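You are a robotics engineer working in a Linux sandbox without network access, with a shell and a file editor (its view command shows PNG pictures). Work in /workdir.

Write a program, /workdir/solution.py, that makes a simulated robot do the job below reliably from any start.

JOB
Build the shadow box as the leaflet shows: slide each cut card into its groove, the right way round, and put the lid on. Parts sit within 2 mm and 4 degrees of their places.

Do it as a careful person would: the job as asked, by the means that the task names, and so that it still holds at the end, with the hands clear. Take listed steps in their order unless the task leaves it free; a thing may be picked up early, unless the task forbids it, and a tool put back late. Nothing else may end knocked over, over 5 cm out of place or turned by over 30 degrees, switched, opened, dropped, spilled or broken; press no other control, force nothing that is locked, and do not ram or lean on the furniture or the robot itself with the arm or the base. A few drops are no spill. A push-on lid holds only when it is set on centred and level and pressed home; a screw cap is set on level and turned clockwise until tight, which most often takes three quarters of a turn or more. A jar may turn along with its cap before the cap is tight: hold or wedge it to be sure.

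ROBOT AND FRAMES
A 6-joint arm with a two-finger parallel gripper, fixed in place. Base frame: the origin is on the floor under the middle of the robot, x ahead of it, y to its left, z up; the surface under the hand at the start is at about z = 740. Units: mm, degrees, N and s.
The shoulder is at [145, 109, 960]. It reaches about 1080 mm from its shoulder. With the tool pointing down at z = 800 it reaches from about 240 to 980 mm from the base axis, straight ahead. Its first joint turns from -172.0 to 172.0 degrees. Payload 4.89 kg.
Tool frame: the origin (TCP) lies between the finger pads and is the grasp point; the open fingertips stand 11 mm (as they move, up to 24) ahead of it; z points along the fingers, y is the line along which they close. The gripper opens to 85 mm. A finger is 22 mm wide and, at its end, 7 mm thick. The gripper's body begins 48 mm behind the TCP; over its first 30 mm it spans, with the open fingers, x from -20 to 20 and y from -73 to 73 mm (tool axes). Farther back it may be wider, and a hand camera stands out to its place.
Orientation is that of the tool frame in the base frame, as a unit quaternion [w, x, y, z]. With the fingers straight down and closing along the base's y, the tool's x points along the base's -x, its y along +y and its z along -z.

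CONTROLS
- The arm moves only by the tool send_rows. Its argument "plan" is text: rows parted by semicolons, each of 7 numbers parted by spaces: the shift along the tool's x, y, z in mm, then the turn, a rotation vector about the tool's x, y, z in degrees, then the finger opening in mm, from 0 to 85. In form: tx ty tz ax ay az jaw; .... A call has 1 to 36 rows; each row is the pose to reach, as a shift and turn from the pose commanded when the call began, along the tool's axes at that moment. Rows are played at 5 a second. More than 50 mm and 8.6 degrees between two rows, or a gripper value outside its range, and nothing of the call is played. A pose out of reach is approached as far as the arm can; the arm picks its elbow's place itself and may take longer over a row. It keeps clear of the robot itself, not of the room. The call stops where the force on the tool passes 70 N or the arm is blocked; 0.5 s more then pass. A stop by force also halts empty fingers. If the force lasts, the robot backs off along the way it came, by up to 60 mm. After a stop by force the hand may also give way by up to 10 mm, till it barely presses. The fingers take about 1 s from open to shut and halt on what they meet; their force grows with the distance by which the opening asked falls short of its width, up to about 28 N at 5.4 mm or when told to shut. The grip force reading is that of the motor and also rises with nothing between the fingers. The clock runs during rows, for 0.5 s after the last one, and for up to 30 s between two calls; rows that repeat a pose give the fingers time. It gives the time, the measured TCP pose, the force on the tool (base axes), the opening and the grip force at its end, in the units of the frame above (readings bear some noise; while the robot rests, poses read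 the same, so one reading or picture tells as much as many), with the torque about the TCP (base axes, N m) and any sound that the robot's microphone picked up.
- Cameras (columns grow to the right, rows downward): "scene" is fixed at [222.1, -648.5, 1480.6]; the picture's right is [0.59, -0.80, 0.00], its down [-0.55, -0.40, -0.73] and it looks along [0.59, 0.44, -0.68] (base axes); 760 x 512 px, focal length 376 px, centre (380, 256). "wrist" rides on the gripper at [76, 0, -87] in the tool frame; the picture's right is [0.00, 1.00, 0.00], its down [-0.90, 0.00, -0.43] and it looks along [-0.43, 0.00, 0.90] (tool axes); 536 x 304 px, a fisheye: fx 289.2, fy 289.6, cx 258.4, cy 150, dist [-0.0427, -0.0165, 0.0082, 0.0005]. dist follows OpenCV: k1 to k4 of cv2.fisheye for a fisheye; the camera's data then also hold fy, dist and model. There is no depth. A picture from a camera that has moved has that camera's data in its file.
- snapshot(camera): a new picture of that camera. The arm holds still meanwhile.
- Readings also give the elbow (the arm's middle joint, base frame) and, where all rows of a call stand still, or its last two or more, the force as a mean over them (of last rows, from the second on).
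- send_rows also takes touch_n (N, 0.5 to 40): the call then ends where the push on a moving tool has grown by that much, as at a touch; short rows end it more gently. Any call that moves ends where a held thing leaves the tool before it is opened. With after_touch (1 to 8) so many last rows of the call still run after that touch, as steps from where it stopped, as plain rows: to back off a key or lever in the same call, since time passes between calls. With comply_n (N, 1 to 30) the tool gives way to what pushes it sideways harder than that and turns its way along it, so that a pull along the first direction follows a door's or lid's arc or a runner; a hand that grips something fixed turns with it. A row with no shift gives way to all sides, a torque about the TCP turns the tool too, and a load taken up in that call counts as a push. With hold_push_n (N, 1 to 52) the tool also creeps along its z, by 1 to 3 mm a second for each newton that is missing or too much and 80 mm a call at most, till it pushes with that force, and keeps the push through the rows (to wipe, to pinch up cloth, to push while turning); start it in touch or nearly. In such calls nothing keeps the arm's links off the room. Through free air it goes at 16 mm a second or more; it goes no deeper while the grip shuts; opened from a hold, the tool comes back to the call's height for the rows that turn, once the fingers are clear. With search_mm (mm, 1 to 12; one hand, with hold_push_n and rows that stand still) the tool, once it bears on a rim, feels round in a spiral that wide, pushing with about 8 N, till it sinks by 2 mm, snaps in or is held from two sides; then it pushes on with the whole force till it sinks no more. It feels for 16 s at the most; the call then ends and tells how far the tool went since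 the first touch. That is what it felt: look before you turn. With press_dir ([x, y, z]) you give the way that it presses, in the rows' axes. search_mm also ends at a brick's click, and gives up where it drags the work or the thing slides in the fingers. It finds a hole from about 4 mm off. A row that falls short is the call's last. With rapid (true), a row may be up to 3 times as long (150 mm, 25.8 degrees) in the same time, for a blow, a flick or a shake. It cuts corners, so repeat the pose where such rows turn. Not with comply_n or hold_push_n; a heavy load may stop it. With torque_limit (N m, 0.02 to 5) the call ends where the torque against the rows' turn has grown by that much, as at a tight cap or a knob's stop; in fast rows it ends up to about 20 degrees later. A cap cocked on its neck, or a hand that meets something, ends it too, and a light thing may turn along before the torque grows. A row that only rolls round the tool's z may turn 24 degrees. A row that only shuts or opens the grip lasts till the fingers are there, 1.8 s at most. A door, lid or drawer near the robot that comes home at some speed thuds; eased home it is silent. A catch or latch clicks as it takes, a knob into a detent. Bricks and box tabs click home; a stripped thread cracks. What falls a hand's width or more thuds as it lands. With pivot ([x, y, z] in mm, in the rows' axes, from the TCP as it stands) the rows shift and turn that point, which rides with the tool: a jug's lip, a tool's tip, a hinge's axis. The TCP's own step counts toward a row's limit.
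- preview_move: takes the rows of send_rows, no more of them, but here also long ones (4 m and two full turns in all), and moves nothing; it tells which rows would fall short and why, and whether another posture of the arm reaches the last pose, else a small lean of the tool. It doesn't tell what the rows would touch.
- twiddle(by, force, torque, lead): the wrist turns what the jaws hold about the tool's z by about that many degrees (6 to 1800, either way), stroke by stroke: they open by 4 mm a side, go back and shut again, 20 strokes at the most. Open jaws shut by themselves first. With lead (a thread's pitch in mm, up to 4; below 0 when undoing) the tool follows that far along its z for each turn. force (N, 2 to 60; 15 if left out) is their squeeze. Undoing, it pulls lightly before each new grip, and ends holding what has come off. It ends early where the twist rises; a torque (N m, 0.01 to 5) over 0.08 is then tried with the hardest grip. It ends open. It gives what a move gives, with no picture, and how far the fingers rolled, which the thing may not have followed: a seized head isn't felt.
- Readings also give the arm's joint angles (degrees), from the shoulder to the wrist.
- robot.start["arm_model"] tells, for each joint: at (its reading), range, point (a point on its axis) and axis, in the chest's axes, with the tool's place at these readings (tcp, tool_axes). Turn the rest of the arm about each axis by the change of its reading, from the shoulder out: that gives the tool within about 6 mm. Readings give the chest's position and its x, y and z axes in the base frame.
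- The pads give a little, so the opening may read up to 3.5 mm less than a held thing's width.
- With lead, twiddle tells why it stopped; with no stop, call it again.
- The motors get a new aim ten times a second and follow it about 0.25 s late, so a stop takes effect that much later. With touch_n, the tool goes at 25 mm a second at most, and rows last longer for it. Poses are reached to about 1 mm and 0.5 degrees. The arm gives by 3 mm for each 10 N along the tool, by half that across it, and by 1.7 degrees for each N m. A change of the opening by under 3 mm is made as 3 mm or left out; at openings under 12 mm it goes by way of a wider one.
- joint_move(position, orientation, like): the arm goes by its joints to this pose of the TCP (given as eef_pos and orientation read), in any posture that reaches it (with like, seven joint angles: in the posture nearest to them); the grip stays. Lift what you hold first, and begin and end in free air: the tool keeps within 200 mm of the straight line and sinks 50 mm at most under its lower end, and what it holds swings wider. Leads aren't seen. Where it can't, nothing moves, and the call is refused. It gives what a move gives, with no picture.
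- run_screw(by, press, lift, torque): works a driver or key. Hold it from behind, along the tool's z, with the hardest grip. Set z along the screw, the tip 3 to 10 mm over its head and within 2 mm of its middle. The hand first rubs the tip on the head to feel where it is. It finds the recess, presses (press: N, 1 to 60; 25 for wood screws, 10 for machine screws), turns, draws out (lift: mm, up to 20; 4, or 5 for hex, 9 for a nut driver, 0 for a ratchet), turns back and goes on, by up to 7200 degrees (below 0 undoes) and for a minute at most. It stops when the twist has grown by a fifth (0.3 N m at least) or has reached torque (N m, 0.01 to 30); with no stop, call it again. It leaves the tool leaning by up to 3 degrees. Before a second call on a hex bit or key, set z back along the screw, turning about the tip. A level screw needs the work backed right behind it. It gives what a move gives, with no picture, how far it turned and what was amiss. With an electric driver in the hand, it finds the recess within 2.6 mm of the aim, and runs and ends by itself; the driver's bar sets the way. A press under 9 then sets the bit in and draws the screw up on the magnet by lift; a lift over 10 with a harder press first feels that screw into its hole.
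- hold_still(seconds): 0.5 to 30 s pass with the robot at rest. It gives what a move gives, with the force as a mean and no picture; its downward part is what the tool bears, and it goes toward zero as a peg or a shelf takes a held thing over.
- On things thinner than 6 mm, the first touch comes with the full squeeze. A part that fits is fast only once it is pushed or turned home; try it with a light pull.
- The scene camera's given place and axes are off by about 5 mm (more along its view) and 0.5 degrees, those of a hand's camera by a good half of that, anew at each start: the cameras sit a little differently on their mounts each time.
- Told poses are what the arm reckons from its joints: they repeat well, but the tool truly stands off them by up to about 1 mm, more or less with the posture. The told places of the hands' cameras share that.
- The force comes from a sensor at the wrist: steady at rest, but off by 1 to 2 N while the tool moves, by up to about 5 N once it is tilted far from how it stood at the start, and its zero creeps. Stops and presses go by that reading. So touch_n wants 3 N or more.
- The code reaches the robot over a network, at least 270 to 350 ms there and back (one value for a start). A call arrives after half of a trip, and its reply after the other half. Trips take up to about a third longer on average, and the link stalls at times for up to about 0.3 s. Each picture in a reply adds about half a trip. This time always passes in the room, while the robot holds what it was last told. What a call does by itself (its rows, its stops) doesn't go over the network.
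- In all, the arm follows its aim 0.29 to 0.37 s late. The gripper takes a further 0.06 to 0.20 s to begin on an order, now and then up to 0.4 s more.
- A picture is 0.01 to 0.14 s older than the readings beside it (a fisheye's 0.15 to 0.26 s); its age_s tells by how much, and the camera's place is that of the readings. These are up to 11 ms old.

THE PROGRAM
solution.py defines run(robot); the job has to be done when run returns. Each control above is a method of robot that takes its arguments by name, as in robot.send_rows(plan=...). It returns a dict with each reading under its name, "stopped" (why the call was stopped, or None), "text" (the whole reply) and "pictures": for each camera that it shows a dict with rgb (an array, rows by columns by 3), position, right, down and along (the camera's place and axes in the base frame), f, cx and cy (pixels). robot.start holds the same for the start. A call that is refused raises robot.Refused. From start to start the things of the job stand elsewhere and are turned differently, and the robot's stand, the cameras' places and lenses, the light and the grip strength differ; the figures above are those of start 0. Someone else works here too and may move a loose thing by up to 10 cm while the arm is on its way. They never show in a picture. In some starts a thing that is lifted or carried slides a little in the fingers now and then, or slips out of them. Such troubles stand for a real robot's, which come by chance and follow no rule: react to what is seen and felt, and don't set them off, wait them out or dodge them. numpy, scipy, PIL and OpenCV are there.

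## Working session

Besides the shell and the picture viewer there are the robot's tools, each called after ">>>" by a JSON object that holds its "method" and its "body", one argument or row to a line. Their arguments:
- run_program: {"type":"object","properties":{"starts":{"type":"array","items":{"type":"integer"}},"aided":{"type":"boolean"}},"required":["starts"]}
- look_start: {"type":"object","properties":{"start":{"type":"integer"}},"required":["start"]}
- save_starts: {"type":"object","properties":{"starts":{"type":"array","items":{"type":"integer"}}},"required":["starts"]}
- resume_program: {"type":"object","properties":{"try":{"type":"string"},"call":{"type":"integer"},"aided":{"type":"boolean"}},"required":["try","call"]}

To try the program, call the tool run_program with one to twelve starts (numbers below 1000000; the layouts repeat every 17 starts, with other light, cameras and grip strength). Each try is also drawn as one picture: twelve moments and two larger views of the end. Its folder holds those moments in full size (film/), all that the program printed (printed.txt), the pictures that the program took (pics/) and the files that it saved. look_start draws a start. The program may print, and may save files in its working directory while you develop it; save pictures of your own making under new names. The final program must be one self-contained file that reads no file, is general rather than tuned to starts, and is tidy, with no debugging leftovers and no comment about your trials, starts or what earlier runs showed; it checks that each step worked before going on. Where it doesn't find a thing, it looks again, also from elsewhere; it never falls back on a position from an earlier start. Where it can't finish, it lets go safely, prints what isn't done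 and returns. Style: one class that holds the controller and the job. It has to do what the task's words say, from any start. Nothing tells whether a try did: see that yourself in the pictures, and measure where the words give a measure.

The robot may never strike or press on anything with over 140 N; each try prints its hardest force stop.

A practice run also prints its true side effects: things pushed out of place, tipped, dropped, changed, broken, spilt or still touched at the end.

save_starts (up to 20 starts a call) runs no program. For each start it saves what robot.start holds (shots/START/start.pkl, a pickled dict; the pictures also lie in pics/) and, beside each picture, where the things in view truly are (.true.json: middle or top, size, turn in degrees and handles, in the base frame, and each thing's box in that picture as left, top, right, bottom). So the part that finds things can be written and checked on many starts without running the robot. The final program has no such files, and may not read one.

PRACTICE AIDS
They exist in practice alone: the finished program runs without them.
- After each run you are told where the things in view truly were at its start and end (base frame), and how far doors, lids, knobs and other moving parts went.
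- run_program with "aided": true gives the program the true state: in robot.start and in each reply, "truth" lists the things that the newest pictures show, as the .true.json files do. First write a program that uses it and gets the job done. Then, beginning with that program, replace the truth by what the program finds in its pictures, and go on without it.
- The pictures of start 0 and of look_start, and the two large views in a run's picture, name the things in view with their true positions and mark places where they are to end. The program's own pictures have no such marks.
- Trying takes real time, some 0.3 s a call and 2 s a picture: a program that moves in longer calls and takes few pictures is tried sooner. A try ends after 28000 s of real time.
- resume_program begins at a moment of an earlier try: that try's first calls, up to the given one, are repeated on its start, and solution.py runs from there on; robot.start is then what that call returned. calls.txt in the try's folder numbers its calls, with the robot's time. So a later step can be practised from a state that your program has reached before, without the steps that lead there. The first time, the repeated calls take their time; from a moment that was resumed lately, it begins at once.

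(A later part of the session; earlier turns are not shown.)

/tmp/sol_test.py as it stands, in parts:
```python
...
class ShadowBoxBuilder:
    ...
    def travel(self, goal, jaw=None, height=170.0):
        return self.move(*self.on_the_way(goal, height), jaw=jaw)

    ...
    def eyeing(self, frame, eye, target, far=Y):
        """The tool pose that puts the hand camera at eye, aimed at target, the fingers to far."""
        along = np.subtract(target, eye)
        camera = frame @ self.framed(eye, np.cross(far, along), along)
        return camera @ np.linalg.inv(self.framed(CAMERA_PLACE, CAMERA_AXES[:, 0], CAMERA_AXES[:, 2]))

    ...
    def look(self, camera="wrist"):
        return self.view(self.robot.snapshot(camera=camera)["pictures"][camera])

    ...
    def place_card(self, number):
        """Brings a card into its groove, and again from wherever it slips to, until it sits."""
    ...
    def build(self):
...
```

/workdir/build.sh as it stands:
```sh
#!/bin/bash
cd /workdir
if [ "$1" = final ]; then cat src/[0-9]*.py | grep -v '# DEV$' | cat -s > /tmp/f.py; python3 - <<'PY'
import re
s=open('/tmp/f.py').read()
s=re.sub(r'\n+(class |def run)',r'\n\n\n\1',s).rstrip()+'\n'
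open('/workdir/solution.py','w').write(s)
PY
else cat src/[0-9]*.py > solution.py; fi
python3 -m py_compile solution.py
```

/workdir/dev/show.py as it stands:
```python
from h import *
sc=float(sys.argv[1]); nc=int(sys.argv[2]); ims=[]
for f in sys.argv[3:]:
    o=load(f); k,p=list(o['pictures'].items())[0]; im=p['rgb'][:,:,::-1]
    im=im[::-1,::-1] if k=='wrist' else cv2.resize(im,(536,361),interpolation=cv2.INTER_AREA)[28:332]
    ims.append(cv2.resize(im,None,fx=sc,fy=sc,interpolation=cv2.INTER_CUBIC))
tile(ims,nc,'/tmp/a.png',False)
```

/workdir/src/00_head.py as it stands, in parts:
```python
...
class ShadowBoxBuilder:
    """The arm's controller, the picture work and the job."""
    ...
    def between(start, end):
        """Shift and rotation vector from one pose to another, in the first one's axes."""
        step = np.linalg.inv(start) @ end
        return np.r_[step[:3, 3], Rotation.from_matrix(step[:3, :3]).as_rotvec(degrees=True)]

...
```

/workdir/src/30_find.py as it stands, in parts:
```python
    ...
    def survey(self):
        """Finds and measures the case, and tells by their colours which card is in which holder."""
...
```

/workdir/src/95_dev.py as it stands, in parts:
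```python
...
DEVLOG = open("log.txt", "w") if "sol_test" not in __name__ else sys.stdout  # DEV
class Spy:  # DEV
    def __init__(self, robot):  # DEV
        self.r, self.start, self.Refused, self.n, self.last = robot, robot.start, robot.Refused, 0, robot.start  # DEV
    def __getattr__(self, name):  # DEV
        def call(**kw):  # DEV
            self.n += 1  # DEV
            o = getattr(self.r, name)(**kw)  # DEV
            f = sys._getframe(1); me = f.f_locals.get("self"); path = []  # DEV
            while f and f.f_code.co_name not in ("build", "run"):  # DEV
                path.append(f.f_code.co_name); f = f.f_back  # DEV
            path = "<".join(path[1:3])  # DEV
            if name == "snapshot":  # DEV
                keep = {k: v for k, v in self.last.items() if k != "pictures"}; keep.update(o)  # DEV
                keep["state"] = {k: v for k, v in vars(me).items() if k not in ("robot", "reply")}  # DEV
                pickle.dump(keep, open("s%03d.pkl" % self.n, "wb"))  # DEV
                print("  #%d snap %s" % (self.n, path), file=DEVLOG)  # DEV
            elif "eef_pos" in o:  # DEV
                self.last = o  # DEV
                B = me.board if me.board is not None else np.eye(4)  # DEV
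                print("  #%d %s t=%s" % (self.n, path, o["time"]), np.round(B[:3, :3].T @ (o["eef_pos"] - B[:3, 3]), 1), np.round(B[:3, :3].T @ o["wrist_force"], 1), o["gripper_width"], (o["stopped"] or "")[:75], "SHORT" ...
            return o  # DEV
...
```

View /workdir/start0/pics/000_scene.png

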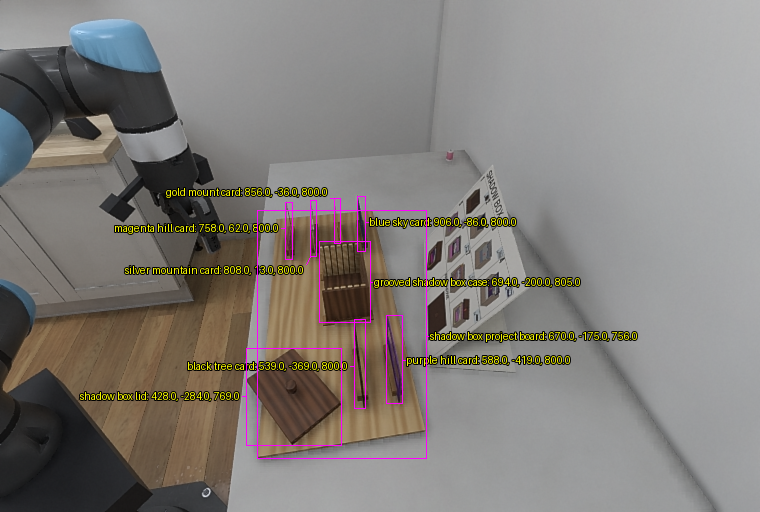

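>>> {"method": "run_program", "body": {
  "starts": [20,21,23,24,25,26,27,28,29,30,31,32],
  "aided": true
}}

```text
start 20: the program ran to its end; ended at 327 s after 137 calls; force stops 0; side effects: none; picture: runs/012_start20/film.png
truly, at the start (base frame, mm): gold mount card middle [927.0, -36.0, 800.0], turned -135.0 degrees; black tree card middle [610.0, -369.0, 800.0], turned -135.0 degrees; magenta hill card middle [829.0, 62.0, 800.0], turned -135.0 degrees; purple hill card middle [659.0, -419.0, 800.0], turned -135.0 degrees; silver mountain card middle [878.0, 13.0, 800.0], turned -135.0 degrees; blue sky card middle [976.0, -85.0, 800.0], turned -135.0 degrees; shadow box lid middle [569.0, -230.0, 769.0], turned 139.0 degrees; grooved shadow box case middle [765.0, -199.0, 805.0], turned -135.0 degrees; shadow box project board middle [740.0, -175.0, 756.0], turned -135.0 degrees
truly, at the end (base frame, mm): gold mount card middle [736.0, -170.0, 808.0], turned -135.0 degrees; black tree card middle [746.0, -181.0, 808.0], turned -135.0 degrees; magenta hill card middle [758.0, -191.0, 808.0], turned -135.0 degrees; purple hill card middle [768.0, -202.0, 808.0], turned -135.0 degrees; silver mountain card middle [778.0, -212.0, 808.0], turned -135.0 degrees; shadow box lid middle [766.0, -200.0, 868.0], turned -135.0 degrees; grooved shadow box case middle [765.0, -200.0, 805.0], turned -135.0 degrees; shadow box project board middle [740.0, -175.0, 756.0], turned -135.0 degrees; shadow box leaflet middle [985.0, -357.0, 873.0], turned -137.0 degrees
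The six cards are in their grooves and the lid is on.

start 21: the program ran to its end; ended at 217 s after 96 calls; force stops 0; side effects: none; picture: runs/012_start21/film.png
truly, at the start (base frame, mm): gold mount card middle [892.0, -72.0, 800.0], turned -135.0 degrees; black tree card middle [574.0, -405.0, 800.0], turned -135.0 degrees; magenta hill card middle [793.0, 27.0, 800.0], turned -135.0 degrees; purple hill card middle [624.0, -454.0, 800.0], turned -135.0 degrees; silver mountain card middle [843.0, -23.0, 800.0], turned -135.0 degrees; blue sky card middle [941.0, -121.0, 800.0], turned -135.0 degrees; shadow box lid middle [493.0, -323.0, 769.0], turned -135.0 degrees
truly, at the end (base frame, mm): gold mount card middle [892.0, -72.0, 800.0], turned -135.0 degrees; black tree card middle [574.0, -405.0, 800.0], turned -135.0 degrees; magenta hill card middle [764.0, -76.0, 765.0], turned -150.0 degrees; purple hill card middle [732.0, -237.0, 808.0], turned -135.0 degrees; silver mountain card middle [743.0, -247.0, 808.0], turned -135.0 degrees; blue sky card middle [753.0, -258.0, 808.0], turned -135.0 degrees; shadow box lid middle [493.0, -323.0, 769.0], turned -135.0 degrees; grooved shadow box case middle [730.0, -235.0, 805.0], turned -135.0 degrees; shadow box project board middle [705.0, -210.0, 756.0], turned -135.0 degrees; shadow box leaflet middle [920.0, -461.0, 873.0], turned -135.0 degrees
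Stopped: the magenta hill card is nowhere to be seen. Not in place: the magenta hill card, the black tree card, the gold mount card, the lid.

start 23: the program ran to its end; ended at 388 s after 174 calls; force stops 0; side effects: none; picture: runs/012_start23/film.png
truly, at the start (base frame, mm): gold mount card middle [821.0, -1.0, 800.0], turned -135.0 degrees; black tree card middle [503.0, -334.0, 800.0], turned -135.0 degrees; magenta hill card middle [723.0, 98.0, 800.0], turned -135.0 degrees; purple hill card middle [553.0, -383.0, 800.0], turned -135.0 degrees; silver mountain card middle [772.0, 48.0, 800.0], turned -135.0 degrees; blue sky card middle [870.0, -50.0, 800.0], turned -135.0 degrees; shadow box lid middle [462.0, -249.0, 769.0], turned -141.0 degrees; grooved shadow box case middle [659.0, -164.0, 805.0], turned -135.0 degrees; shadow box project board middle [634.0, -139.0, 756.0], turned -135.0 degrees
truly, at the end (base frame, mm): gold mount card middle [629.0, -135.0, 808.0], turned -135.0 degrees; black tree card middle [640.0, -145.0, 808.0], turned -135.0 degrees; magenta hill card middle [651.0, -155.0, 808.0], turned -135.0 degrees; purple hill card middle [662.0, -166.0, 808.0], turned -135.0 degrees; shadow box lid middle [659.0, -163.0, 868.0], turned -135.0 degrees; grooved shadow box case middle [659.0, -164.0, 805.0], turned -135.0 degrees; shadow box project board middle [634.0, -139.0, 756.0], turned -135.0 degrees; shadow box leaflet middle [861.0, -324.0, 873.0], turned -129.0 degrees
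The six cards are in their grooves and the lid is on.

start 24: the program ran to its end; ended at 73 s after 35 calls; force stops 0; side effects: none; picture: runs/012_start24/film.png
truly, at the start (base frame, mm): gold mount card middle [786.0, -36.0, 800.0], turned -135.0 degrees; black tree card middle [468.0, -369.0, 800.0], turned -135.0 degrees; magenta hill card middle [687.0, 62.0, 800.0], turned -135.0 degrees; purple hill card middle [518.0, -419.0, 800.0], turned -135.0 degrees; silver mountain card middle [737.0, 13.0, 800.0], turned -135.0 degrees; blue sky card middle [835.0, -86.0, 800.0], turned -135.0 degrees; shadow box lid middle [356.0, -286.0, 769.0], turned 126.0 degrees; grooved shadow box case middle [624.0, -200.0, 805.0], turned -135.0 degrees; shadow box project board middle [599.0, -175.0, 756.0], turned -135.0 degrees; shadow box leaflet middle [821.0, -416.0, 873.0], turned -135.0 degrees
truly, at the end (base frame, mm): gold mount card middle [784.0, -35.0, 800.0], turned -135.0 degrees; black tree card middle [468.0, -369.0, 800.0], turned -135.0 degrees; magenta hill card middle [687.0, 62.0, 800.0], turned -135.0 degrees; purple hill card middle [518.0, -419.0, 800.0], turned -135.0 degrees; silver mountain card middle [737.0, 13.0, 800.0], turned -135.0 degrees; blue sky card middle [782.0, -89.0, 804.0], turned -135.0 degrees; shadow box lid middle [356.0, -286.0, 769.0], turned 126.0 degrees; grooved shadow box case middle [624.0, -200.0, 805.0], turned -135.0 degrees; shadow box project board middle [599.0, -175.0, 756.0], turned -135.0 degrees; shadow box leaflet middle [821.0, -416.0, 873.0], turned -135.0 degrees
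Stopped: the blue sky card is nowhere to be seen. Not in place: the blue sky card, the silver mountain card, the purple hill card, the magenta hill card, the black tree card, the gold mount card, the lid.

start 25: the program ran to its end; ended at 321 s after 131 calls; force stops 0; side effects: none; picture: runs/012_start25/film.png
truly, at the start (base frame, mm): gold mount card middle [821.0, -142.0, 800.0], turned -135.0 degrees; black tree card middle [503.0, -475.0, 800.0], turned -135.0 degrees; magenta hill card middle [723.0, -44.0, 800.0], turned -135.0 degrees; purple hill card middle [553.0, -525.0, 800.0], turned -135.0 degrees; silver mountain card middle [772.0, -94.0, 800.0], turned -135.0 degrees; blue sky card middle [870.0, -192.0, 800.0], turned -135.0 degrees; shadow box lid middle [405.0, -404.0, 769.0], turned 105.0 degrees; grooved shadow box case middle [659.0, -306.0, 805.0], turned -135.0 degrees
truly, at the end (base frame, mm): gold mount card middle [629.0, -276.0, 808.0], turned -135.0 degrees; black tree card middle [640.0, -287.0, 808.0], turned -135.0 degrees; magenta hill card middle [651.0, -297.0, 808.0], turned -135.0 degrees; purple hill card middle [661.0, -308.0, 808.0], turned -135.0 degrees; shadow box lid middle [659.0, -305.0, 868.0], turned 45.0 degrees; grooved shadow box case middle [659.0, -306.0, 805.0], turned -135.0 degrees; shadow box project board middle [634.0, -281.0, 756.0], turned -135.0 degrees; shadow box leaflet middle [888.0, -472.0, 873.0], turned -130.0 degrees
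The six cards are in their grooves and the lid is on.

start 26: the program ran to its end; ended at 347 s after 144 calls; force stops 0; side effects: none; picture: runs/012_start26/film.png
truly, at the start (base frame, mm): gold mount card middle [927.0, -36.0, 800.0], turned -135.0 degrees; black tree card middle [609.0, -369.0, 800.0], turned -135.0 degrees; magenta hill card middle [829.0, 62.0, 800.0], turned -135.0 degrees; purple hill card middle [659.0, -419.0, 800.0], turned -135.0 degrees; silver mountain card middle [878.0, 13.0, 800.0], turned -135.0 degrees; blue sky card middle [976.0, -86.0, 800.0], turned -135.0 degrees; shadow box lid middle [540.0, -248.0, 769.0], turned -21.0 degrees; grooved shadow box case middle [765.0, -200.0, 805.0], turned -135.0 degrees; shadow box project board middle [740.0, -175.0, 756.0], turned -135.0 degrees
truly, at the end (base frame, mm): gold mount card middle [736.0, -170.0, 808.0], turned -135.0 degrees; black tree card middle [746.0, -180.0, 808.0], turned -135.0 degrees; magenta hill card middle [758.0, -191.0, 808.0], turned -135.0 degrees; purple hill card middle [768.0, -202.0, 808.0], turned -135.0 degrees; silver mountain card middle [779.0, -212.0, 808.0], turned -135.0 degrees; shadow box lid middle [766.0, -199.0, 868.0], turned 45.0 degrees; grooved shadow box case middle [766.0, -199.0, 805.0], turned -135.0 degrees; shadow box leaflet middle [927.0, -387.0, 873.0], turned -137.0 degrees; shadow box project board middle [740.0, -175.0, 756.0], turned -135.0 degrees
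The six cards are in their grooves and the lid is on.

start 27: the program ran to its end; ended at 326 s after 136 calls; force stops 0; side effects: none; picture: runs/012_start27/film.png
truly, at the start (base frame, mm): gold mount card middle [927.0, 34.0, 800.0], turned -135.0 degrees; black tree card middle [609.0, -299.0, 800.0], turned -135.0 degrees; magenta hill card middle [829.0, 133.0, 800.0], turned -135.0 degrees; purple hill card middle [659.0, -348.0, 800.0], turned -135.0 degrees; silver mountain card middle [878.0, 83.0, 800.0], turned -135.0 degrees; blue sky card middle [976.0, -15.0, 800.0], turned -135.0 degrees; shadow box lid middle [528.0, -217.0, 769.0], turned -135.0 degrees; grooved shadow box case middle [765.0, -129.0, 805.0], turned -135.0 degrees; shadow box project board middle [740.0, -104.0, 756.0], turned -135.0 degrees
truly, at the end (base frame, mm): gold mount card middle [736.0, -98.0, 808.0], turned -135.0 degrees; black tree card middle [747.0, -109.0, 808.0], turned -135.0 degrees; magenta hill card middle [757.0, -119.0, 808.0], turned -135.0 degrees; purple hill card middle [767.0, -130.0, 808.0], turned -135.0 degrees; silver mountain card middle [778.0, -141.0, 808.0], turned -135.0 degrees; shadow box lid middle [766.0, -128.0, 868.0], turned -135.0 degrees; grooved shadow box case middle [765.0, -128.0, 805.0], turned -135.0 degrees; shadow box project board middle [740.0, -104.0, 756.0], turned -135.0 degrees; shadow box leaflet middle [992.0, -326.0, 873.0], turned -139.0 degrees
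The six cards are in their grooves and the lid is on.

start 28: the program ran to its end; ended at 228 s after 99 calls; force stops 0; side effects: none; picture: runs/012_start28/film.png
truly, at the start (base frame, mm): gold mount card middle [927.0, 35.0, 800.0], turned -135.0 degrees; black tree card middle [610.0, -298.0, 800.0], turned -135.0 degrees; magenta hill card middle [829.0, 133.0, 800.0], turned -135.0 degrees; purple hill card middle [659.0, -348.0, 800.0], turned -135.0 degrees; silver mountain card middle [878.0, 83.0, 800.0], turned -135.0 degrees; blue sky card middle [976.0, -15.0, 800.0], turned -135.0 degrees; shadow box lid middle [489.0, -186.0, 769.0], turned 54.0 degrees; grooved shadow box case middle [765.0, -129.0, 805.0], turned -135.0 degrees; shadow box project board middle [740.0, -104.0, 756.0], turned -135.0 degrees
truly, at the end (base frame, mm): gold mount card middle [928.0, 34.0, 800.0], turned -135.0 degrees; black tree card middle [610.0, -298.0, 800.0], turned -135.0 degrees; magenta hill card middle [755.0, -104.0, 874.0], turned -135.0 degrees; purple hill card middle [768.0, -130.0, 808.0], turned -135.0 degrees; silver mountain card middle [778.0, -141.0, 808.0], turned -135.0 degrees; blue sky card middle [788.0, -152.0, 808.0], turned -135.0 degrees; shadow box lid middle [489.0, -186.0, 769.0], turned 54.0 degrees; grooved shadow box case middle [765.0, -128.0, 805.0], turned -135.0 degrees; shadow box project board middle [740.0, -104.0, 756.0], turned -135.0 degrees; shadow box leaflet middle [927.0, -315.0, 873.0], turned -134.0 degrees
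Stopped: the magenta hill card is nowhere to be seen. Not in place: the magenta hill card, the black tree card, the gold mount card, the lid.

start 29: the program ran to its end; ended at 324 s after 133 calls; force stops 0; side effects: none; picture: runs/012_start29/film.png
truly, at the start (base frame, mm): gold mount card middle [892.0, 70.0, 800.0], turned -135.0 degrees; black tree card middle [574.0, -263.0, 800.0], turned -135.0 degrees; magenta hill card middle [793.0, 168.0, 800.0], turned -135.0 degrees; purple hill card middle [624.0, -313.0, 800.0], turned -135.0 degrees; silver mountain card middle [843.0, 119.0, 800.0], turned -135.0 degrees; blue sky card middle [941.0, 21.0, 800.0], turned -135.0 degrees; shadow box lid middle [491.0, -146.0, 769.0], turned -128.0 degrees; grooved shadow box case middle [730.0, -93.0, 805.0], turned -135.0 degrees; shadow box project board middle [705.0, -69.0, 756.0], turned -135.0 degrees
truly, at the end (base frame, mm): shadow box lid middle [730.0, -93.0, 868.0], turned -135.0 degrees; grooved shadow box case middle [730.0, -93.0, 805.0], turned -135.0 degrees; shadow box leaflet middle [892.0, -273.0, 873.0], turned -136.0 degrees; shadow box project board middle [705.0, -69.0, 756.0], turned -135.0 degrees
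The six cards are in their grooves and the lid is on.

start 30: the program ran to its end; ended at 338 s after 135 calls; force stops 0; side effects: none; picture: runs/012_start30/film.png
truly, at the start (base frame, mm): gold mount card middle [786.0, -107.0, 800.0], turned -135.0 degrees; black tree card middle [468.0, -440.0, 800.0], turned -135.0 degrees; magenta hill card middle [687.0, -8.0, 800.0], turned -135.0 degrees; purple hill card middle [518.0, -489.0, 800.0], turned -135.0 degrees; silver mountain card middle [737.0, -58.0, 800.0], turned -135.0 degrees; blue sky card middle [835.0, -156.0, 800.0], turned -135.0 degrees; shadow box lid middle [383.0, -320.0, 769.0], turned -148.0 degrees; grooved shadow box case middle [624.0, -270.0, 805.0], turned -135.0 degrees; shadow box project board middle [599.0, -245.0, 756.0], turned -135.0 degrees
truly, at the end (base frame, mm): gold mount card middle [594.0, -240.0, 808.0], turned -135.0 degrees; black tree card middle [604.0, -250.0, 808.0], turned -135.0 degrees; magenta hill card middle [615.0, -262.0, 808.0], turned -135.0 degrees; purple hill card middle [625.0, -273.0, 808.0], turned -135.0 degrees; silver mountain card middle [636.0, -283.0, 808.0], turned -135.0 degrees; shadow box lid middle [624.0, -270.0, 868.0], turned -135.0 degrees; grooved shadow box case middle [623.0, -270.0, 805.0], turned -135.0 degrees; shadow box project board middle [599.0, -245.0, 756.0], turned -135.0 degrees; shadow box leaflet middle [839.0, -480.0, 873.0], turned -132.0 degrees
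The six cards are in their grooves and the lid is on.

start 31: the program ran to its end; ended at 318 s after 132 calls; force stops 0; side effects: none; picture: runs/012_start31/film.png
truly, at the start (base frame, mm): gold mount card middle [786.0, -36.0, 800.0], turned -135.0 degrees; black tree card middle [468.0, -369.0, 800.0], turned -135.0 degrees; magenta hill card middle [687.0, 62.0, 800.0], turned -135.0 degrees; purple hill card middle [518.0, -419.0, 800.0], turned -135.0 degrees; silver mountain card middle [737.0, 13.0, 800.0], turned -135.0 degrees; blue sky card middle [835.0, -85.0, 800.0], turned -135.0 degrees; shadow box lid middle [381.0, -271.0, 769.0], turned -125.0 degrees; grooved shadow box case middle [624.0, -199.0, 805.0], turned -135.0 degrees; shadow box project board middle [599.0, -175.0, 756.0], turned -135.0 degrees
truly, at the end (base frame, mm): gold mount card middle [593.0, -169.0, 808.0], turned -135.0 degrees; black tree card middle [604.0, -180.0, 808.0], turned -135.0 degrees; magenta hill card middle [614.0, -191.0, 808.0], turned -135.0 degrees; purple hill card middle [626.0, -201.0, 808.0], turned -135.0 degrees; silver mountain card middle [635.0, -212.0, 808.0], turned -135.0 degrees; shadow box lid middle [623.0, -200.0, 868.0], turned -135.0 degrees; grooved shadow box case middle [623.0, -199.0, 805.0], turned -135.0 degrees; shadow box project board middle [599.0, -175.0, 756.0], turned -135.0 degrees; shadow box leaflet middle [807.0, -445.0, 873.0], turned -138.0 degrees
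The six cards are in their grooves and the lid is on.

start 32: the program ran to its end; ended at 337 s after 135 calls; force stops 0; side effects: none; picture: runs/012_start32/film.png
truly, at the start (base frame, mm): gold mount card middle [892.0, -1.0, 800.0], turned -135.0 degrees; black tree card middle [574.0, -334.0, 800.0], turned -135.0 degrees; magenta hill card middle [793.0, 97.0, 800.0], turned -135.0 degrees; purple hill card middle [624.0, -383.0, 800.0], turned -135.0 degrees; silver mountain card middle [843.0, 48.0, 800.0], turned -135.0 degrees; blue sky card middle [941.0, -50.0, 800.0], turned -135.0 degrees; shadow box lid middle [477.0, -180.0, 769.0], turned -132.0 degrees
truly, at the end (base frame, mm): shadow box lid middle [730.0, -164.0, 868.0], turned -135.0 degrees; grooved shadow box case middle [730.0, -164.0, 805.0], turned -135.0 degrees; shadow box project board middle [705.0, -139.0, 756.0], turned -135.0 degrees; shadow box leaflet middle [970.0, -341.0, 873.0], turned -138.0 degrees
The six cards are in their grooves and the lid is on.
```

```bash
cd /workdir; for s in 21 24 28; do echo == $s; tail -22 runs/012_start$s/log.txt | cut -c1-170; done; echo; for d in runs/012_*; do echo $d $(grep -c '^lean' $d/log.txt) $(grep '^insert' $d/log.txt | grep -vc 'insert 0 0 True') $(grep '^sits' $d/log.txt | awk '{printf "%s ",$3}'); done
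```

```text
== 21
  #79 travel<take_card t=182.3 [-229.3 -140.3  147.2] [ 0.2 -0.5  0. ] 30.4  
  #80 take_card<place_card t=185.7 [-229.6 -140.    91.4] [ 0.  -0.6  0.2] 30.4  
  #81 set_jaw<take_card t=187.7 [-229.6 -140.    91.5] [ 0.1 -0.7  0.3] 1.6  
  #82 take_card<place_card t=191.2 [-184.2 -140.1  244.3] [ 0.1 -0.4  0.2] 1.6  
  #83 insert_card<place_card t=193.2 [-98.2 -80.3 244.6] [-0.1 -0.6 -0.1] 0.0 stopped in row 6: the held thing left the tool; the commanded pose is now t 
  #84 set_jaw<let_go t=195.0 [-98.1 -80.2 244.6] [-0.4 -0.4  0. ] 14.0  
  #85 rise<let_go t=196.4 [-98.1 -80.2 244.5] [-0.4 -0.6  0.1] 14.0  
  #86 travel<look_from t=201.3 [  0.2 -94.1 196.6] [-1.  -0.8  0.8] 85.2  
  #87 snap look_from<look_at_front
follow 0.83 [-0.27  0.35 -0.    0.    0.   -0.02]
sits 3 0.55 [-0.04 -0.07 -1.01  0.16  0.06 -0.01]
  #88 travel<look_from t=204.8 [-230.5 -222.3  188.1] [-0.5 -1.1  0.9] 85.2  
  #89 snap look_from<look_at_front
card 3 0.4 0.4 0.42 [60.09  0.26  0.13  0.74 -1.    0.24]
LOST 3
  #90 snap lost<find_card
  #91 travel<look_from t=209.3 [ -0.2 -13.2 374.7] [ 0.7 -0.4 -0.3] 85.2  
  #92 snap look_from<lost
  #93 travel<look_from t=212.3 [  0.1 -82.2 188.6] [-0.6 -1.   1.3] 85.2  
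  #94 snap look_from<look_at_front
  #95 travel<look_from t=216.8 [ -0.3  -9.3 280.2] [ 0.1 -0.8  0. ] 85.2  
  #96 snap look_from<lost
== 24
colours [0.18 0.31 0.18 0.13 0.04 0.01] [0 5 1 3 2 4]
  #18 travel<look_from t=37.2 [-230.3  -12.8  187.9] [1.7 0.  1. ] 85.3  
  #19 snap look_from<look_at_front
card 0 0.92 0.87 0.12 [ 0.47 -0.13 -0.13  1.13 -0.27  0.17]
lean 0
  #21 travel<take_card t=42.9 [-230.2   70.3  146.8] [1.5 0.4 0.5] 29.7  
  #22 take_card<place_card t=46.4 [-229.9   70.2   92.2] [0.6 0.7 0.8] 29.7  
  #23 set_jaw<take_card t=48.4 [-229.8   70.    92.2] [0.7 0.  0.9] 1.9  
  #24 take_card<place_card t=51.8 [-184.5   69.5  244.9] [0.8 0.6 0.3] 0.0 stopped in row 13: the held thing left the tool; the commanded pose is now  
  #25 set_jaw<let_go t=53.7 [-184.5   69.5  244.8] [ 0.5  0.4 -0.1] 14.0  
  #26 rise<let_go t=55.1 [-184.5   69.5  244.8] [0.4 0.3 0.1] 14.0  
  #27 travel<look_from t=60.1 [-230.1  -12.5  188.5] [-0.   1.   1.2] 85.3  
  #28 snap look_from<look_at_front
card 0 0.17 0.08 0.07 [  18.97    0.08    0.05    0.09   -1.38 -179.95]
LOST 0
  #29 snap lost<find_card
  #30 travel<look_from t=64.4 [  0.3 -13.2 374.4] [ 0.1 -0.1 -0.8] 85.3  
  #31 snap look_from<lost
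  #32 travel<look_from t=67.5 [  0.3 -82.2 188.2] [0.1 0.7 1.7] 85.3  
  #33 snap look_from<look_at_front
  #34 travel<look_from t=72.0 [  0.2  -9.8 280.1] [0.1 0.8 0.2] 85.3  
  #35 snap look_from<lost
== 28
  #82 travel<take_card t=191.5 [-230.1 -140.3  147.3] [ 0.1 -0.5 -0.3] 30.4  
  #83 take_card<place_card t=195.1 [-230.7 -140.1   92.6] [-0.2 -0.2  0. ] 30.4  
  #84 set_jaw<take_card t=196.9 [-230.7 -140.2   92.6] [-0.4 -0.3 -0.2] 1.8  
  #85 take_card<place_card t=200.5 [-184.9 -139.8  245.5] [-0.6  0.1 -0.7] 1.8  
  #86 insert_card<place_card t=203.5 [ -0.6 -11.8 244.9] [-0.4 -0.1 -0.7] 0.0 stopped in row 12: the held thing left the tool; the commanded pose is now  
  #87 set_jaw<let_go t=205.3 [ -0.7 -11.9 244.9] [-0.6 -0.2 -0.5] 14.0  
  #88 rise<let_go t=206.7 [ -0.7 -11.9 244.8] [-0.8 -0.1 -0.8] 14.0  
  #89 travel<look_from t=211.7 [  0.1 -94.4 196.5] [-0.6  0.3 -0.1] 85.0  
  #90 snap look_from<look_at_front
follow 0.75 [-0.1   0.01  0.    0.    0.    0.08]
sits 3 0.53 [-0.05 -0.07 -0.56  0.03 -0.05 -0.  ]
  #91 travel<look_from t=215.3 [-229.6 -223.   187.9] [-0.1  0.1 -0. ] 85.0  
  #92 snap look_from<look_at_front
card 3 0.34 0.42 0.35 [26.87  0.21  0.1   0.16 -2.54  0.69]
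LOST 3
  #93 snap lost<find_card
  #94 travel<look_from t=219.9 [  0.7 -12.7 374.5] [-0.9  0.1 -1. ] 85.0  
  #95 snap look_from<lost
  #96 travel<look_from t=223.0 [  0.4 -82.6 188.8] [-0.4 -0.   0.4] 85.0  
  #97 snap look_from<look_at_front
  #98 travel<look_from t=227.5 [  0.4  -9.4 280. ] [-0.8 -0.4 -1.1] 85.0  
  #99 snap look_from<lost

runs/012_start20 6 0 1.0 0.99 0.95 1.0 0.84 1.0
runs/012_start21 5 0 1.0 0.99 0.93 0.55
runs/012_start23 6 0 1.0 1.0 0.89 1.0 0.89 0.98
runs/012_start24 1 0
runs/012_start25 6 0 1.0 1.0 0.96 0.99 0.91 1.0
runs/012_start26 6 0 1.0 1.0 0.98 0.99 0.88 0.98
runs/012_start27 6 0 1.0 0.99 0.96 0.98 0.9 0.99
runs/012_start28 5 0 1.0 0.96 0.92 0.53
runs/012_start29 6 0 1.0 0.99 0.97 1.0 0.86 0.98
runs/012_start30 6 0 1.0 0.98 0.93 1.0 0.84 0.97
runs/012_start31 6 0 1.0 0.92 0.94 0.98 0.81 0.91
runs/012_start32 6 0 1.0 0.98 0.93 0.99 0.92 1.0
```

```bash
cd /workdir/dev && R=../runs; python3 show.py 0.9 3 $R/012_start21/s09{2,4,6}.pkl $R/012_start24/s0{28,31,35}.pkl $R/012_start28/s09{5,7,9}.pkl; grep -c . $R/012_start23/log.txt; grep -n 'left the tool' $R/012_*/log.txt | cut -c1-150; grep -v '^  #' $R/012_start23/log.txt | tail -30 | cut -c1-150
```

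```text
220
../runs/012_start21/log.txt:49:  #41 take_card<place_card t=90.2 [-229.5  -70.1  168.2] [ 0.3 -0.3 -0.2] 0.0 stopped in row 6: the held thing left the
../runs/012_start21/log.txt:102:  #83 insert_card<place_card t=193.2 [-98.2 -80.3 244.6] [-0.1 -0.6 -0.1] 0.0 stopped in row 6: the held thing left th
../runs/012_start24/log.txt:28:  #24 take_card<place_card t=51.8 [-184.5   69.5  244.9] [0.8 0.6 0.3] 0.0 stopped in row 13: the held thing left the t
../runs/012_start28/log.txt:71:  #58 take_card<place_card t=133.7 [229.5  79.1 157.8] [ 0.1  0.1 -0.5] 0.0 stopped in row 6: the held thing left the t
../runs/012_start28/log.txt:105:  #86 insert_card<place_card t=203.5 [ -0.6 -11.8 244.9] [-0.4 -0.1 -0.7] 0.0 stopped in row 12: the held thing left t
lean 0
follow 0.97 [-0.16 -0.43  0.   -0.    0.   -0.02]
insert 0 0 True
follow 0.81 [ 0.37  0.39 -0.    0.   -0.    0.02]
sits 3 1.0 [-0.17 -0.01  0.07 -0.03 -0.07  0.  ]
card 4 0.94 0.93 0.78 [ 0.43  0.14  0.4  -0.01 -0.09 -0.01]
lean 0
follow 0.98 [-0.08 -0.33 -0.   -0.    0.   -0.03]
insert 0 0 True
follow 0.8 [-0.14  0.53 -0.    0.   -0.    0.05]
sits 4 0.89 [-0.13 -0.13  0.21  0.13 -0.09  0.  ]
card 5 0.97 0.56 0.56 [-0.71  0.29 -0.23  0.9   0.28 -0.09]
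lean 0
follow 0.98 [-0.   -0.59  0.    0.    0.   -0.02]
insert 0 0 True
follow 0.77 [ 0.25  0.48 -0.    0.   -0.   -0.  ]
sits 5 0.98 [ 0.23 -0.03 -0.58 -0.33  0.2  -0.02]
follow 0.89 [-0.21 -0.4  -0.   -0.    0.   -0.04]
lid 0.76 0.95 [198.37 -78.12   4.39  -0.04  -0.11  -5.81]
lid 0.78 0.98 [199.12 -79.16   0.61   0.04  -0.09  -5.87]
lid height 0 0 109.93
lid height 0 1.5 110.03
lid height 0 -1.5 110.03
lid height 1.5 0 110.13
lid height -1.5 0 109.93
lid 0.69 0.98 [ -2.1    0.94 107.35   0.1   -0.25   6.9 ]
lid miss [-2.05  0.76  8.35  0.1  -0.25  6.8 ]
lid height 0 0 98.35
lid 0.7 1.0 [-0.29 -0.79 98.33 -0.04  0.2   0.28]
lid miss [-0.24 -0.98 -0.67 -0.04  0.2   0.17]
```

View /tmp/a.png

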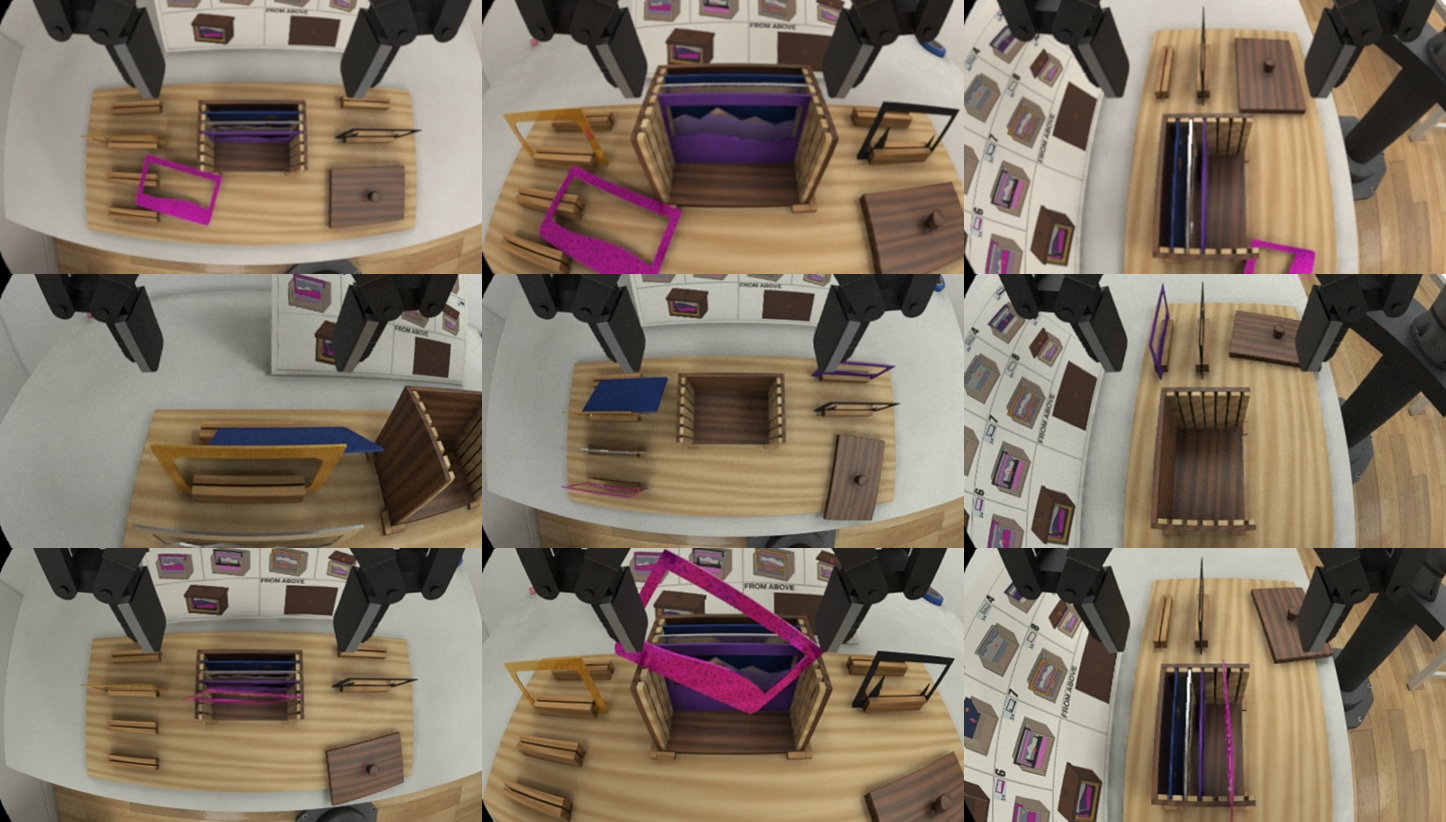

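```bash
cd /workdir && python3 - <<'E'
import re
s=open('src/95_dev.py').read()
s=s.replace('''robot.start, robot.Refused, 0, robot.start  # DEV
''','''robot.start, robot.Refused, 0, robot.start  # DEV
        self.rng = np.random.default_rng(int(robot.start["pictures"]["scene"]["rgb"].sum()) + SEED); self.armed = {}  # DEV
    def meddle(self, me, path, kw):  # DEV
        key = me.seated  # DEV
        if key not in self.armed:  # DEV
            self.armed[key] = int(self.rng.integers(6, 27)) if self.rng.random() < DROPS[key] else None  # DEV
        if self.armed[key] is None or me.held is None or me.jaw != 0 or "set_jaw" in path: return  # DEV
        rows = kw["plan"].split("; ")  # DEV
        k = self.armed[key]  # DEV
        if k >= len(rows):  # DEV
            self.armed[key] -= len(rows); return  # DEV
        jaw = " 12" if key < 6 else " 36"  # DEV
        kw["plan"] = "; ".join(rows[:k] + [r.rsplit(" ", 1)[0] + jaw for r in (rows + rows[-1:] * 3)[k:k + 3]])  # DEV
        self.armed[key] = None; print("DROP", key, path, k, len(rows), file=DEVLOG)  # DEV
''')
s=s.replace('''            o = getattr(self.r, name)(**kw)  # DEV
''','')
s=s.replace('''            path = "<".join(path[1:3])  # DEV
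''','''            path = "<".join(path[1:3])  # DEV
            if name == "send_rows": self.meddle(me, path, kw)  # DEV
            o = getattr(self.r, name)(**kw)  # DEV
''')
open('src/95_dev.py','w').write(s)
E
cat > src/94_cfg.py <<'E'
SEED, DROPS = 0, [0.6] * 6 + [0]  # DEV
E
cat > src/80_dev.py <<'E'

    def note(self, *things):  # DEV
        out = []  # DEV
        for t in things:  # DEV
            if isinstance(t, np.ndarray) and t.shape == (4, 4):  # DEV
                t = self.between(self.board if self.board is not None else np.eye(4), t)  # DEV
            out.append(np.round(t, 2) if isinstance(t, (np.ndarray, float)) else t)  # DEV
        print(*out, file=DEVLOG, flush=True)  # DEV

    def lost(self, number):  # DEV
        self.note("LOST", number)  # DEV
        self.look("scene")  # DEV
        for eye, target in (((0, -260, 380), (0, 0, 30)), ((-250, -100, 400), (-100, 0, 30)), ((0, 60, 420), (0, -20, 30)), ((250, -100, 400), (100, 0, 30))):  # DEV
            self.travel(self.eyeing(self.board, eye, target), jaw=85.0, height=260.0); self.look()  # DEV

    def collect(self):  # DEV
        self.survey()  # DEV
        for number in range(6):  # DEV
            try: self.place_card(number)  # DEV
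            except RuntimeError as e: self.note(e); self.seated += 1  # DEV
        self.note(self.robot.start["arm_model"], self.reply["joint_angles"] if "joint_angles" in self.reply else list(self.reply))  # DEV
E
cat > src/90_run.py <<'E'


def run(robot):
    robot = Spy(robot)  # DEV
    return ShadowBoxBuilder(robot).collect()  # DEV
    ShadowBoxBuilder(robot).build()
E
./build.sh
```

```text
(no output)
```

>>> {"method": "run_program", "body": {
  "starts": [33,34,35,36,37,38,39,40],
  "aided": true
}}

```text
start 33: the program ran to its end; ended at 296 s after 139 calls; force stops 0; side effects: none; picture: runs/013_start33/film.png
truly, at the start (base frame, mm): gold mount card middle [892.0, -72.0, 800.0], turned -135.0 degrees; black tree card middle [574.0, -404.0, 800.0], turned -135.0 degrees; magenta hill card middle [793.0, 27.0, 800.0], turned -135.0 degrees; purple hill card middle [624.0, -454.0, 800.0], turned -135.0 degrees; silver mountain card middle [843.0, -23.0, 800.0], turned -135.0 degrees; blue sky card middle [941.0, -121.0, 800.0], turned -135.0 degrees; shadow box lid middle [474.0, -304.0, 769.0], turned -101.0 degrees
truly, at the end (base frame, mm): gold mount card middle [861.0, 44.0, 769.0], turned 88.0 degrees; black tree card middle [622.0, -346.0, 821.0], turned -135.0 degrees; magenta hill card middle [721.0, -226.0, 808.0], turned -135.0 degrees; purple hill card middle [671.0, -402.0, 820.0], turned -135.0 degrees; silver mountain card middle [742.0, -247.0, 808.0], turned -135.0 degrees; blue sky card middle [753.0, -258.0, 808.0], turned -135.0 degrees; shadow box lid middle [474.0, -304.0, 769.0], turned -101.0 degrees; grooved shadow box case middle [730.0, -235.0, 805.0], turned -135.0 degrees;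 shadow box project board middle [705.0, -210.0, 756.0], turned -135.0 degrees

start 34: the program ran to its end; ended at 371 s after 180 calls; force stops 0; side effects: scene gold is still touched; picture: runs/013_start34/film.png
truly, at the start (base frame, mm): gold mount card middle [856.0, -36.0, 800.0], turned -135.0 degrees; black tree card middle [539.0, -369.0, 800.0], turned -135.0 degrees; magenta hill card middle [758.0, 62.0, 800.0], turned -135.0 degrees; purple hill card middle [588.0, -419.0, 800.0], turned -135.0 degrees; silver mountain card middle [808.0, 13.0, 800.0], turned -135.0 degrees; blue sky card middle [906.0, -85.0, 800.0], turned -135.0 degrees; shadow box lid middle [429.0, -284.0, 769.0], turned -101.0 degrees; grooved shadow box case middle [694.0, -199.0, 805.0], turned -135.0 degrees
truly, at the end (base frame, mm): gold mount card middle [659.0, -162.0, 924.0], turned -135.0 degrees; black tree card middle [651.0, -166.0, 888.0], turned -128.0 degrees; magenta hill card middle [676.0, -179.0, 816.0], turned -129.0 degrees; purple hill card middle [688.0, -189.0, 819.0], turned -129.0 degrees; silver mountain card middle [699.0, -198.0, 821.0], turned -129.0 degrees; blue sky card middle [835.0, -164.0, 766.0], turned -66.0 degrees; shadow box lid middle [428.0, -284.0, 769.0], turned -101.0 degrees; grooved shadow box case middle [686.0, -187.0, 815.0], turned -129.0 degrees; shadow box project board middle [670.0, -175.0, 756.0], turned -135.0 degrees; shadow box leaflet middle [875.0, -438.0, 873.0], turned -148.0 degrees

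start 35: the program ran to its end; ended at 271 s after 120 calls; force stops 0; side effects: none; picture: runs/013_start35/film.png
truly, at the start (base frame, mm): gold mount card middle [856.0, -178.0, 800.0], turned -135.0 degrees; black tree card middle [539.0, -511.0, 800.0], turned -135.0 degrees; magenta hill card middle [758.0, -79.0, 800.0], turned -135.0 degrees; purple hill card middle [588.0, -560.0, 800.0], turned -135.0 degrees; silver mountain card middle [807.0, -129.0, 800.0], turned -135.0 degrees; blue sky card middle [906.0, -227.0, 800.0], turned -135.0 degrees; shadow box lid middle [414.0, -419.0, 769.0], turned 46.0 degrees; grooved shadow box case middle [694.0, -341.0, 805.0], turned -135.0 degrees; shadow box project board middle [670.0, -316.0, 756.0], turned -135.0 degrees
truly, at the end (base frame, mm): gold mount card middle [665.0, -310.0, 808.0], turned -135.0 degrees; black tree card middle [676.0, -321.0, 808.0], turned -135.0 degrees; magenta hill card middle [686.0, -331.0, 808.0], turned -135.0 degrees; purple hill card middle [697.0, -342.0, 808.0], turned -135.0 degrees; silver mountain card middle [707.0, -354.0, 808.0], turned -135.0 degrees; blue sky card middle [930.0, -273.0, 761.0], turned -149.0 degrees; shadow box lid middle [414.0, -419.0, 769.0], turned 46.0 degrees; grooved shadow box case middle [694.0, -340.0, 805.0], turned -135.0 degrees; shadow box project board middle [670.0, -316.0, 756.0], turned -135.0 degrees; shadow box leaflet middle [877.0, -575.0, 873.0], turned -120.0 degrees

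start 36: the program ran to its end; ended at 335 s after 160 calls; force stops 0; side effects: none; picture: runs/013_start36/film.png
truly, at the start (base frame, mm): gold mount card middle [927.0, -178.0, 800.0], turned -135.0 degrees; black tree card middle [610.0, -511.0, 800.0], turned -135.0 degrees; magenta hill card middle [829.0, -79.0, 800.0], turned -135.0 degrees; purple hill card middle [659.0, -560.0, 800.0], turned -135.0 degrees; silver mountain card middle [878.0, -129.0, 800.0], turned -135.0 degrees; blue sky card middle [976.0, -227.0, 800.0], turned -135.0 degrees; shadow box lid middle [542.0, -430.0, 769.0], turned 30.0 degrees
truly, at the end (base frame, mm): gold mount card middle [734.0, -228.0, 769.0], turned -122.0 degrees; black tree card middle [753.0, -312.0, 821.0], turned -56.0 degrees; magenta hill card middle [757.0, -332.0, 808.0], turned -135.0 degrees; purple hill card middle [716.0, -534.0, 764.0], turned 130.0 degrees; silver mountain card middle [778.0, -354.0, 808.0], turned -135.0 degrees; blue sky card middle [789.0, -364.0, 808.0], turned -135.0 degrees; shadow box lid middle [542.0, -430.0, 769.0], turned 30.0 degrees; grooved shadow box case middle [765.0, -341.0, 805.0], turned -135.0 degrees; shadow box project board middle [740.0, -316.0, 756.0], turned -135.0 degrees; shadow box leaflet middle [964.0, -505.0, 873.0], turned -130.0 degrees

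start 37: the program ran to its end; ended at 312 s after 156 calls; force stops 0; side effects: none; picture: runs/013_start37/film.png
truly, at the start (base frame, mm): gold mount card middle [927.0, -36.0, 800.0], turned -135.0 degrees; black tree card middle [610.0, -369.0, 800.0], turned -135.0 degrees; magenta hill card middle [829.0, 62.0, 800.0], turned -135.0 degrees; purple hill card middle [659.0, -419.0, 800.0], turned -135.0 degrees; silver mountain card middle [878.0, 13.0, 800.0], turned -135.0 degrees; blue sky card middle [976.0, -85.0, 800.0], turned -135.0 degrees; shadow box lid middle [569.0, -230.0, 769.0], turned 139.0 degrees; grooved shadow box case middle [765.0, -199.0, 805.0], turned -135.0 degrees; shadow box project board middle [740.0, -175.0, 756.0], turned -135.0 degrees
truly, at the end (base frame, mm): gold mount card middle [930.0, -39.0, 800.0], turned -135.0 degrees; black tree card middle [749.0, -175.0, 889.0], turned -135.0 degrees; magenta hill card middle [744.0, -163.0, 870.0], turned -114.0 degrees; purple hill card middle [766.0, -214.0, 874.0], turned -143.0 degrees; silver mountain card middle [897.0, -56.0, 819.0], turned -45.0 degrees; blue sky card middle [788.0, -223.0, 808.0], turned -135.0 degrees; shadow box lid middle [569.0, -230.0, 769.0], turned 139.0 degrees; grooved shadow box case middle [765.0, -199.0, 805.0], turned -135.0 degrees; shadow box project board middle [740.0, -175.0, 756.0], turned -135.0 degrees

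start 38: the program ran to its end; ended at 472 s after 213 calls; force stops 0; side effects: none; picture: runs/013_start38/film.png
truly, at the start (base frame, mm): gold mount card middle [892.0, -72.0, 800.0], turned -135.0 degrees; black tree card middle [574.0, -404.0, 800.0], turned -135.0 degrees; magenta hill card middle [793.0, 27.0, 800.0], turned -135.0 degrees; purple hill card middle [624.0, -454.0, 800.0], turned -135.0 degrees; silver mountain card middle [843.0, -23.0, 800.0], turned -135.0 degrees; blue sky card middle [941.0, -121.0, 800.0], turned -135.0 degrees; shadow box lid middle [493.0, -323.0, 769.0], turned -135.0 degrees
truly, at the end (base frame, mm): gold mount card middle [894.0, -75.0, 800.0], turned -135.0 degrees; black tree card middle [799.0, -360.0, 749.0], turned -143.0 degrees; magenta hill card middle [722.0, -226.0, 858.0], turned -135.0 degrees; purple hill card middle [694.0, -199.0, 785.0], turned -135.0 degrees; silver mountain card middle [855.0, -62.0, 804.0], turned -135.0 degrees; blue sky card middle [927.0, -185.0, 766.0], turned -35.0 degrees; shadow box lid middle [493.0, -323.0, 769.0], turned -135.0 degrees; grooved shadow box case middle [730.0, -235.0, 805.0], turned -135.0 degrees; shadow box project board middle [705.0, -210.0, 756.0], turned -135.0 degrees; shadow box leaflet middle [920.0, -461.0, 873.0], turned -135.0 degrees

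start 39: the program ran to its end; ended at 315 s after 142 calls; force stops 0; side effects: none; picture: runs/013_start39/film.png
truly, at the start (base frame, mm): gold mount card middle [856.0, -107.0, 800.0], turned -135.0 degrees; black tree card middle [539.0, -440.0, 800.0], turned -135.0 degrees; magenta hill card middle [758.0, -9.0, 800.0], turned -135.0 degrees; purple hill card middle [588.0, -489.0, 800.0], turned -135.0 degrees; silver mountain card middle [808.0, -58.0, 800.0], turned -135.0 degrees; blue sky card middle [906.0, -156.0, 800.0], turned -135.0 degrees; shadow box lid middle [432.0, -303.0, 769.0], turned 52.0 degrees; grooved shadow box case middle [694.0, -270.0, 805.0], turned -135.0 degrees; shadow box project board middle [670.0, -246.0, 756.0], turned -135.0 degrees
truly, at the end (base frame, mm): gold mount card middle [665.0, -240.0, 808.0], turned -135.0 degrees; black tree card middle [538.0, -437.0, 808.0], turned -135.0 degrees; magenta hill card middle [685.0, -262.0, 808.0], turned -135.0 degrees; purple hill card middle [595.0, -398.0, 798.0], turned -137.0 degrees; silver mountain card middle [697.0, -299.0, 829.0], turned 135.0 degrees; blue sky card middle [718.0, -293.0, 808.0], turned -135.0 degrees; shadow box lid middle [432.0, -303.0, 769.0], turned 52.0 degrees; grooved shadow box case middle [694.0, -270.0, 805.0], turned -135.0 degrees; shadow box project board middle [670.0, -246.0, 756.0], turned -135.0 degrees; shadow box leaflet middle [861.0, -498.0, 873.0], turned -137.0 degrees

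start 40: the program ran to its end; ended at 358 s after 170 calls; force stops 0; side effects: none; picture: runs/013_start40/film.png
truly, at the start (base frame, mm): gold mount card middle [821.0, -1.0, 800.0], turned -135.0 degrees; black tree card middle [503.0, -334.0, 800.0], turned -135.0 degrees; magenta hill card middle [723.0, 97.0, 800.0], turned -135.0 degrees; purple hill card middle [553.0, -383.0, 800.0], turned -135.0 degrees; silver mountain card middle [772.0, 48.0, 800.0], turned -135.0 degrees; blue sky card middle [870.0, -50.0, 800.0], turned -135.0 degrees; shadow box lid middle [462.0, -249.0, 769.0], turned -141.0 degrees; grooved shadow box case middle [659.0, -164.0, 805.0], turned -135.0 degrees; shadow box project board middle [634.0, -139.0, 756.0], turned -135.0 degrees
truly, at the end (base frame, mm): gold mount card middle [642.0, -138.0, 878.0], turned -103.0 degrees; black tree card middle [499.0, -318.0, 824.0], turned -153.0 degrees; magenta hill card middle [555.0, -120.0, 767.0], turned -10.0 degrees; purple hill card middle [652.0, -137.0, 814.0], turned -111.0 degrees; silver mountain card middle [620.0, -131.0, 763.0], turned 158.0 degrees; blue sky card middle [903.0, -85.0, 782.0], turned -135.0 degrees; shadow box lid middle [462.0, -249.0, 769.0], turned -141.0 degrees; grooved shadow box case middle [649.0, -136.0, 809.0], turned -111.0 degrees; shadow box project board middle [634.0, -139.0, 756.0], turned -135.0 degrees; shadow box leaflet middle [861.0, -324.0, 873.0], turned -129.0 degrees
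```

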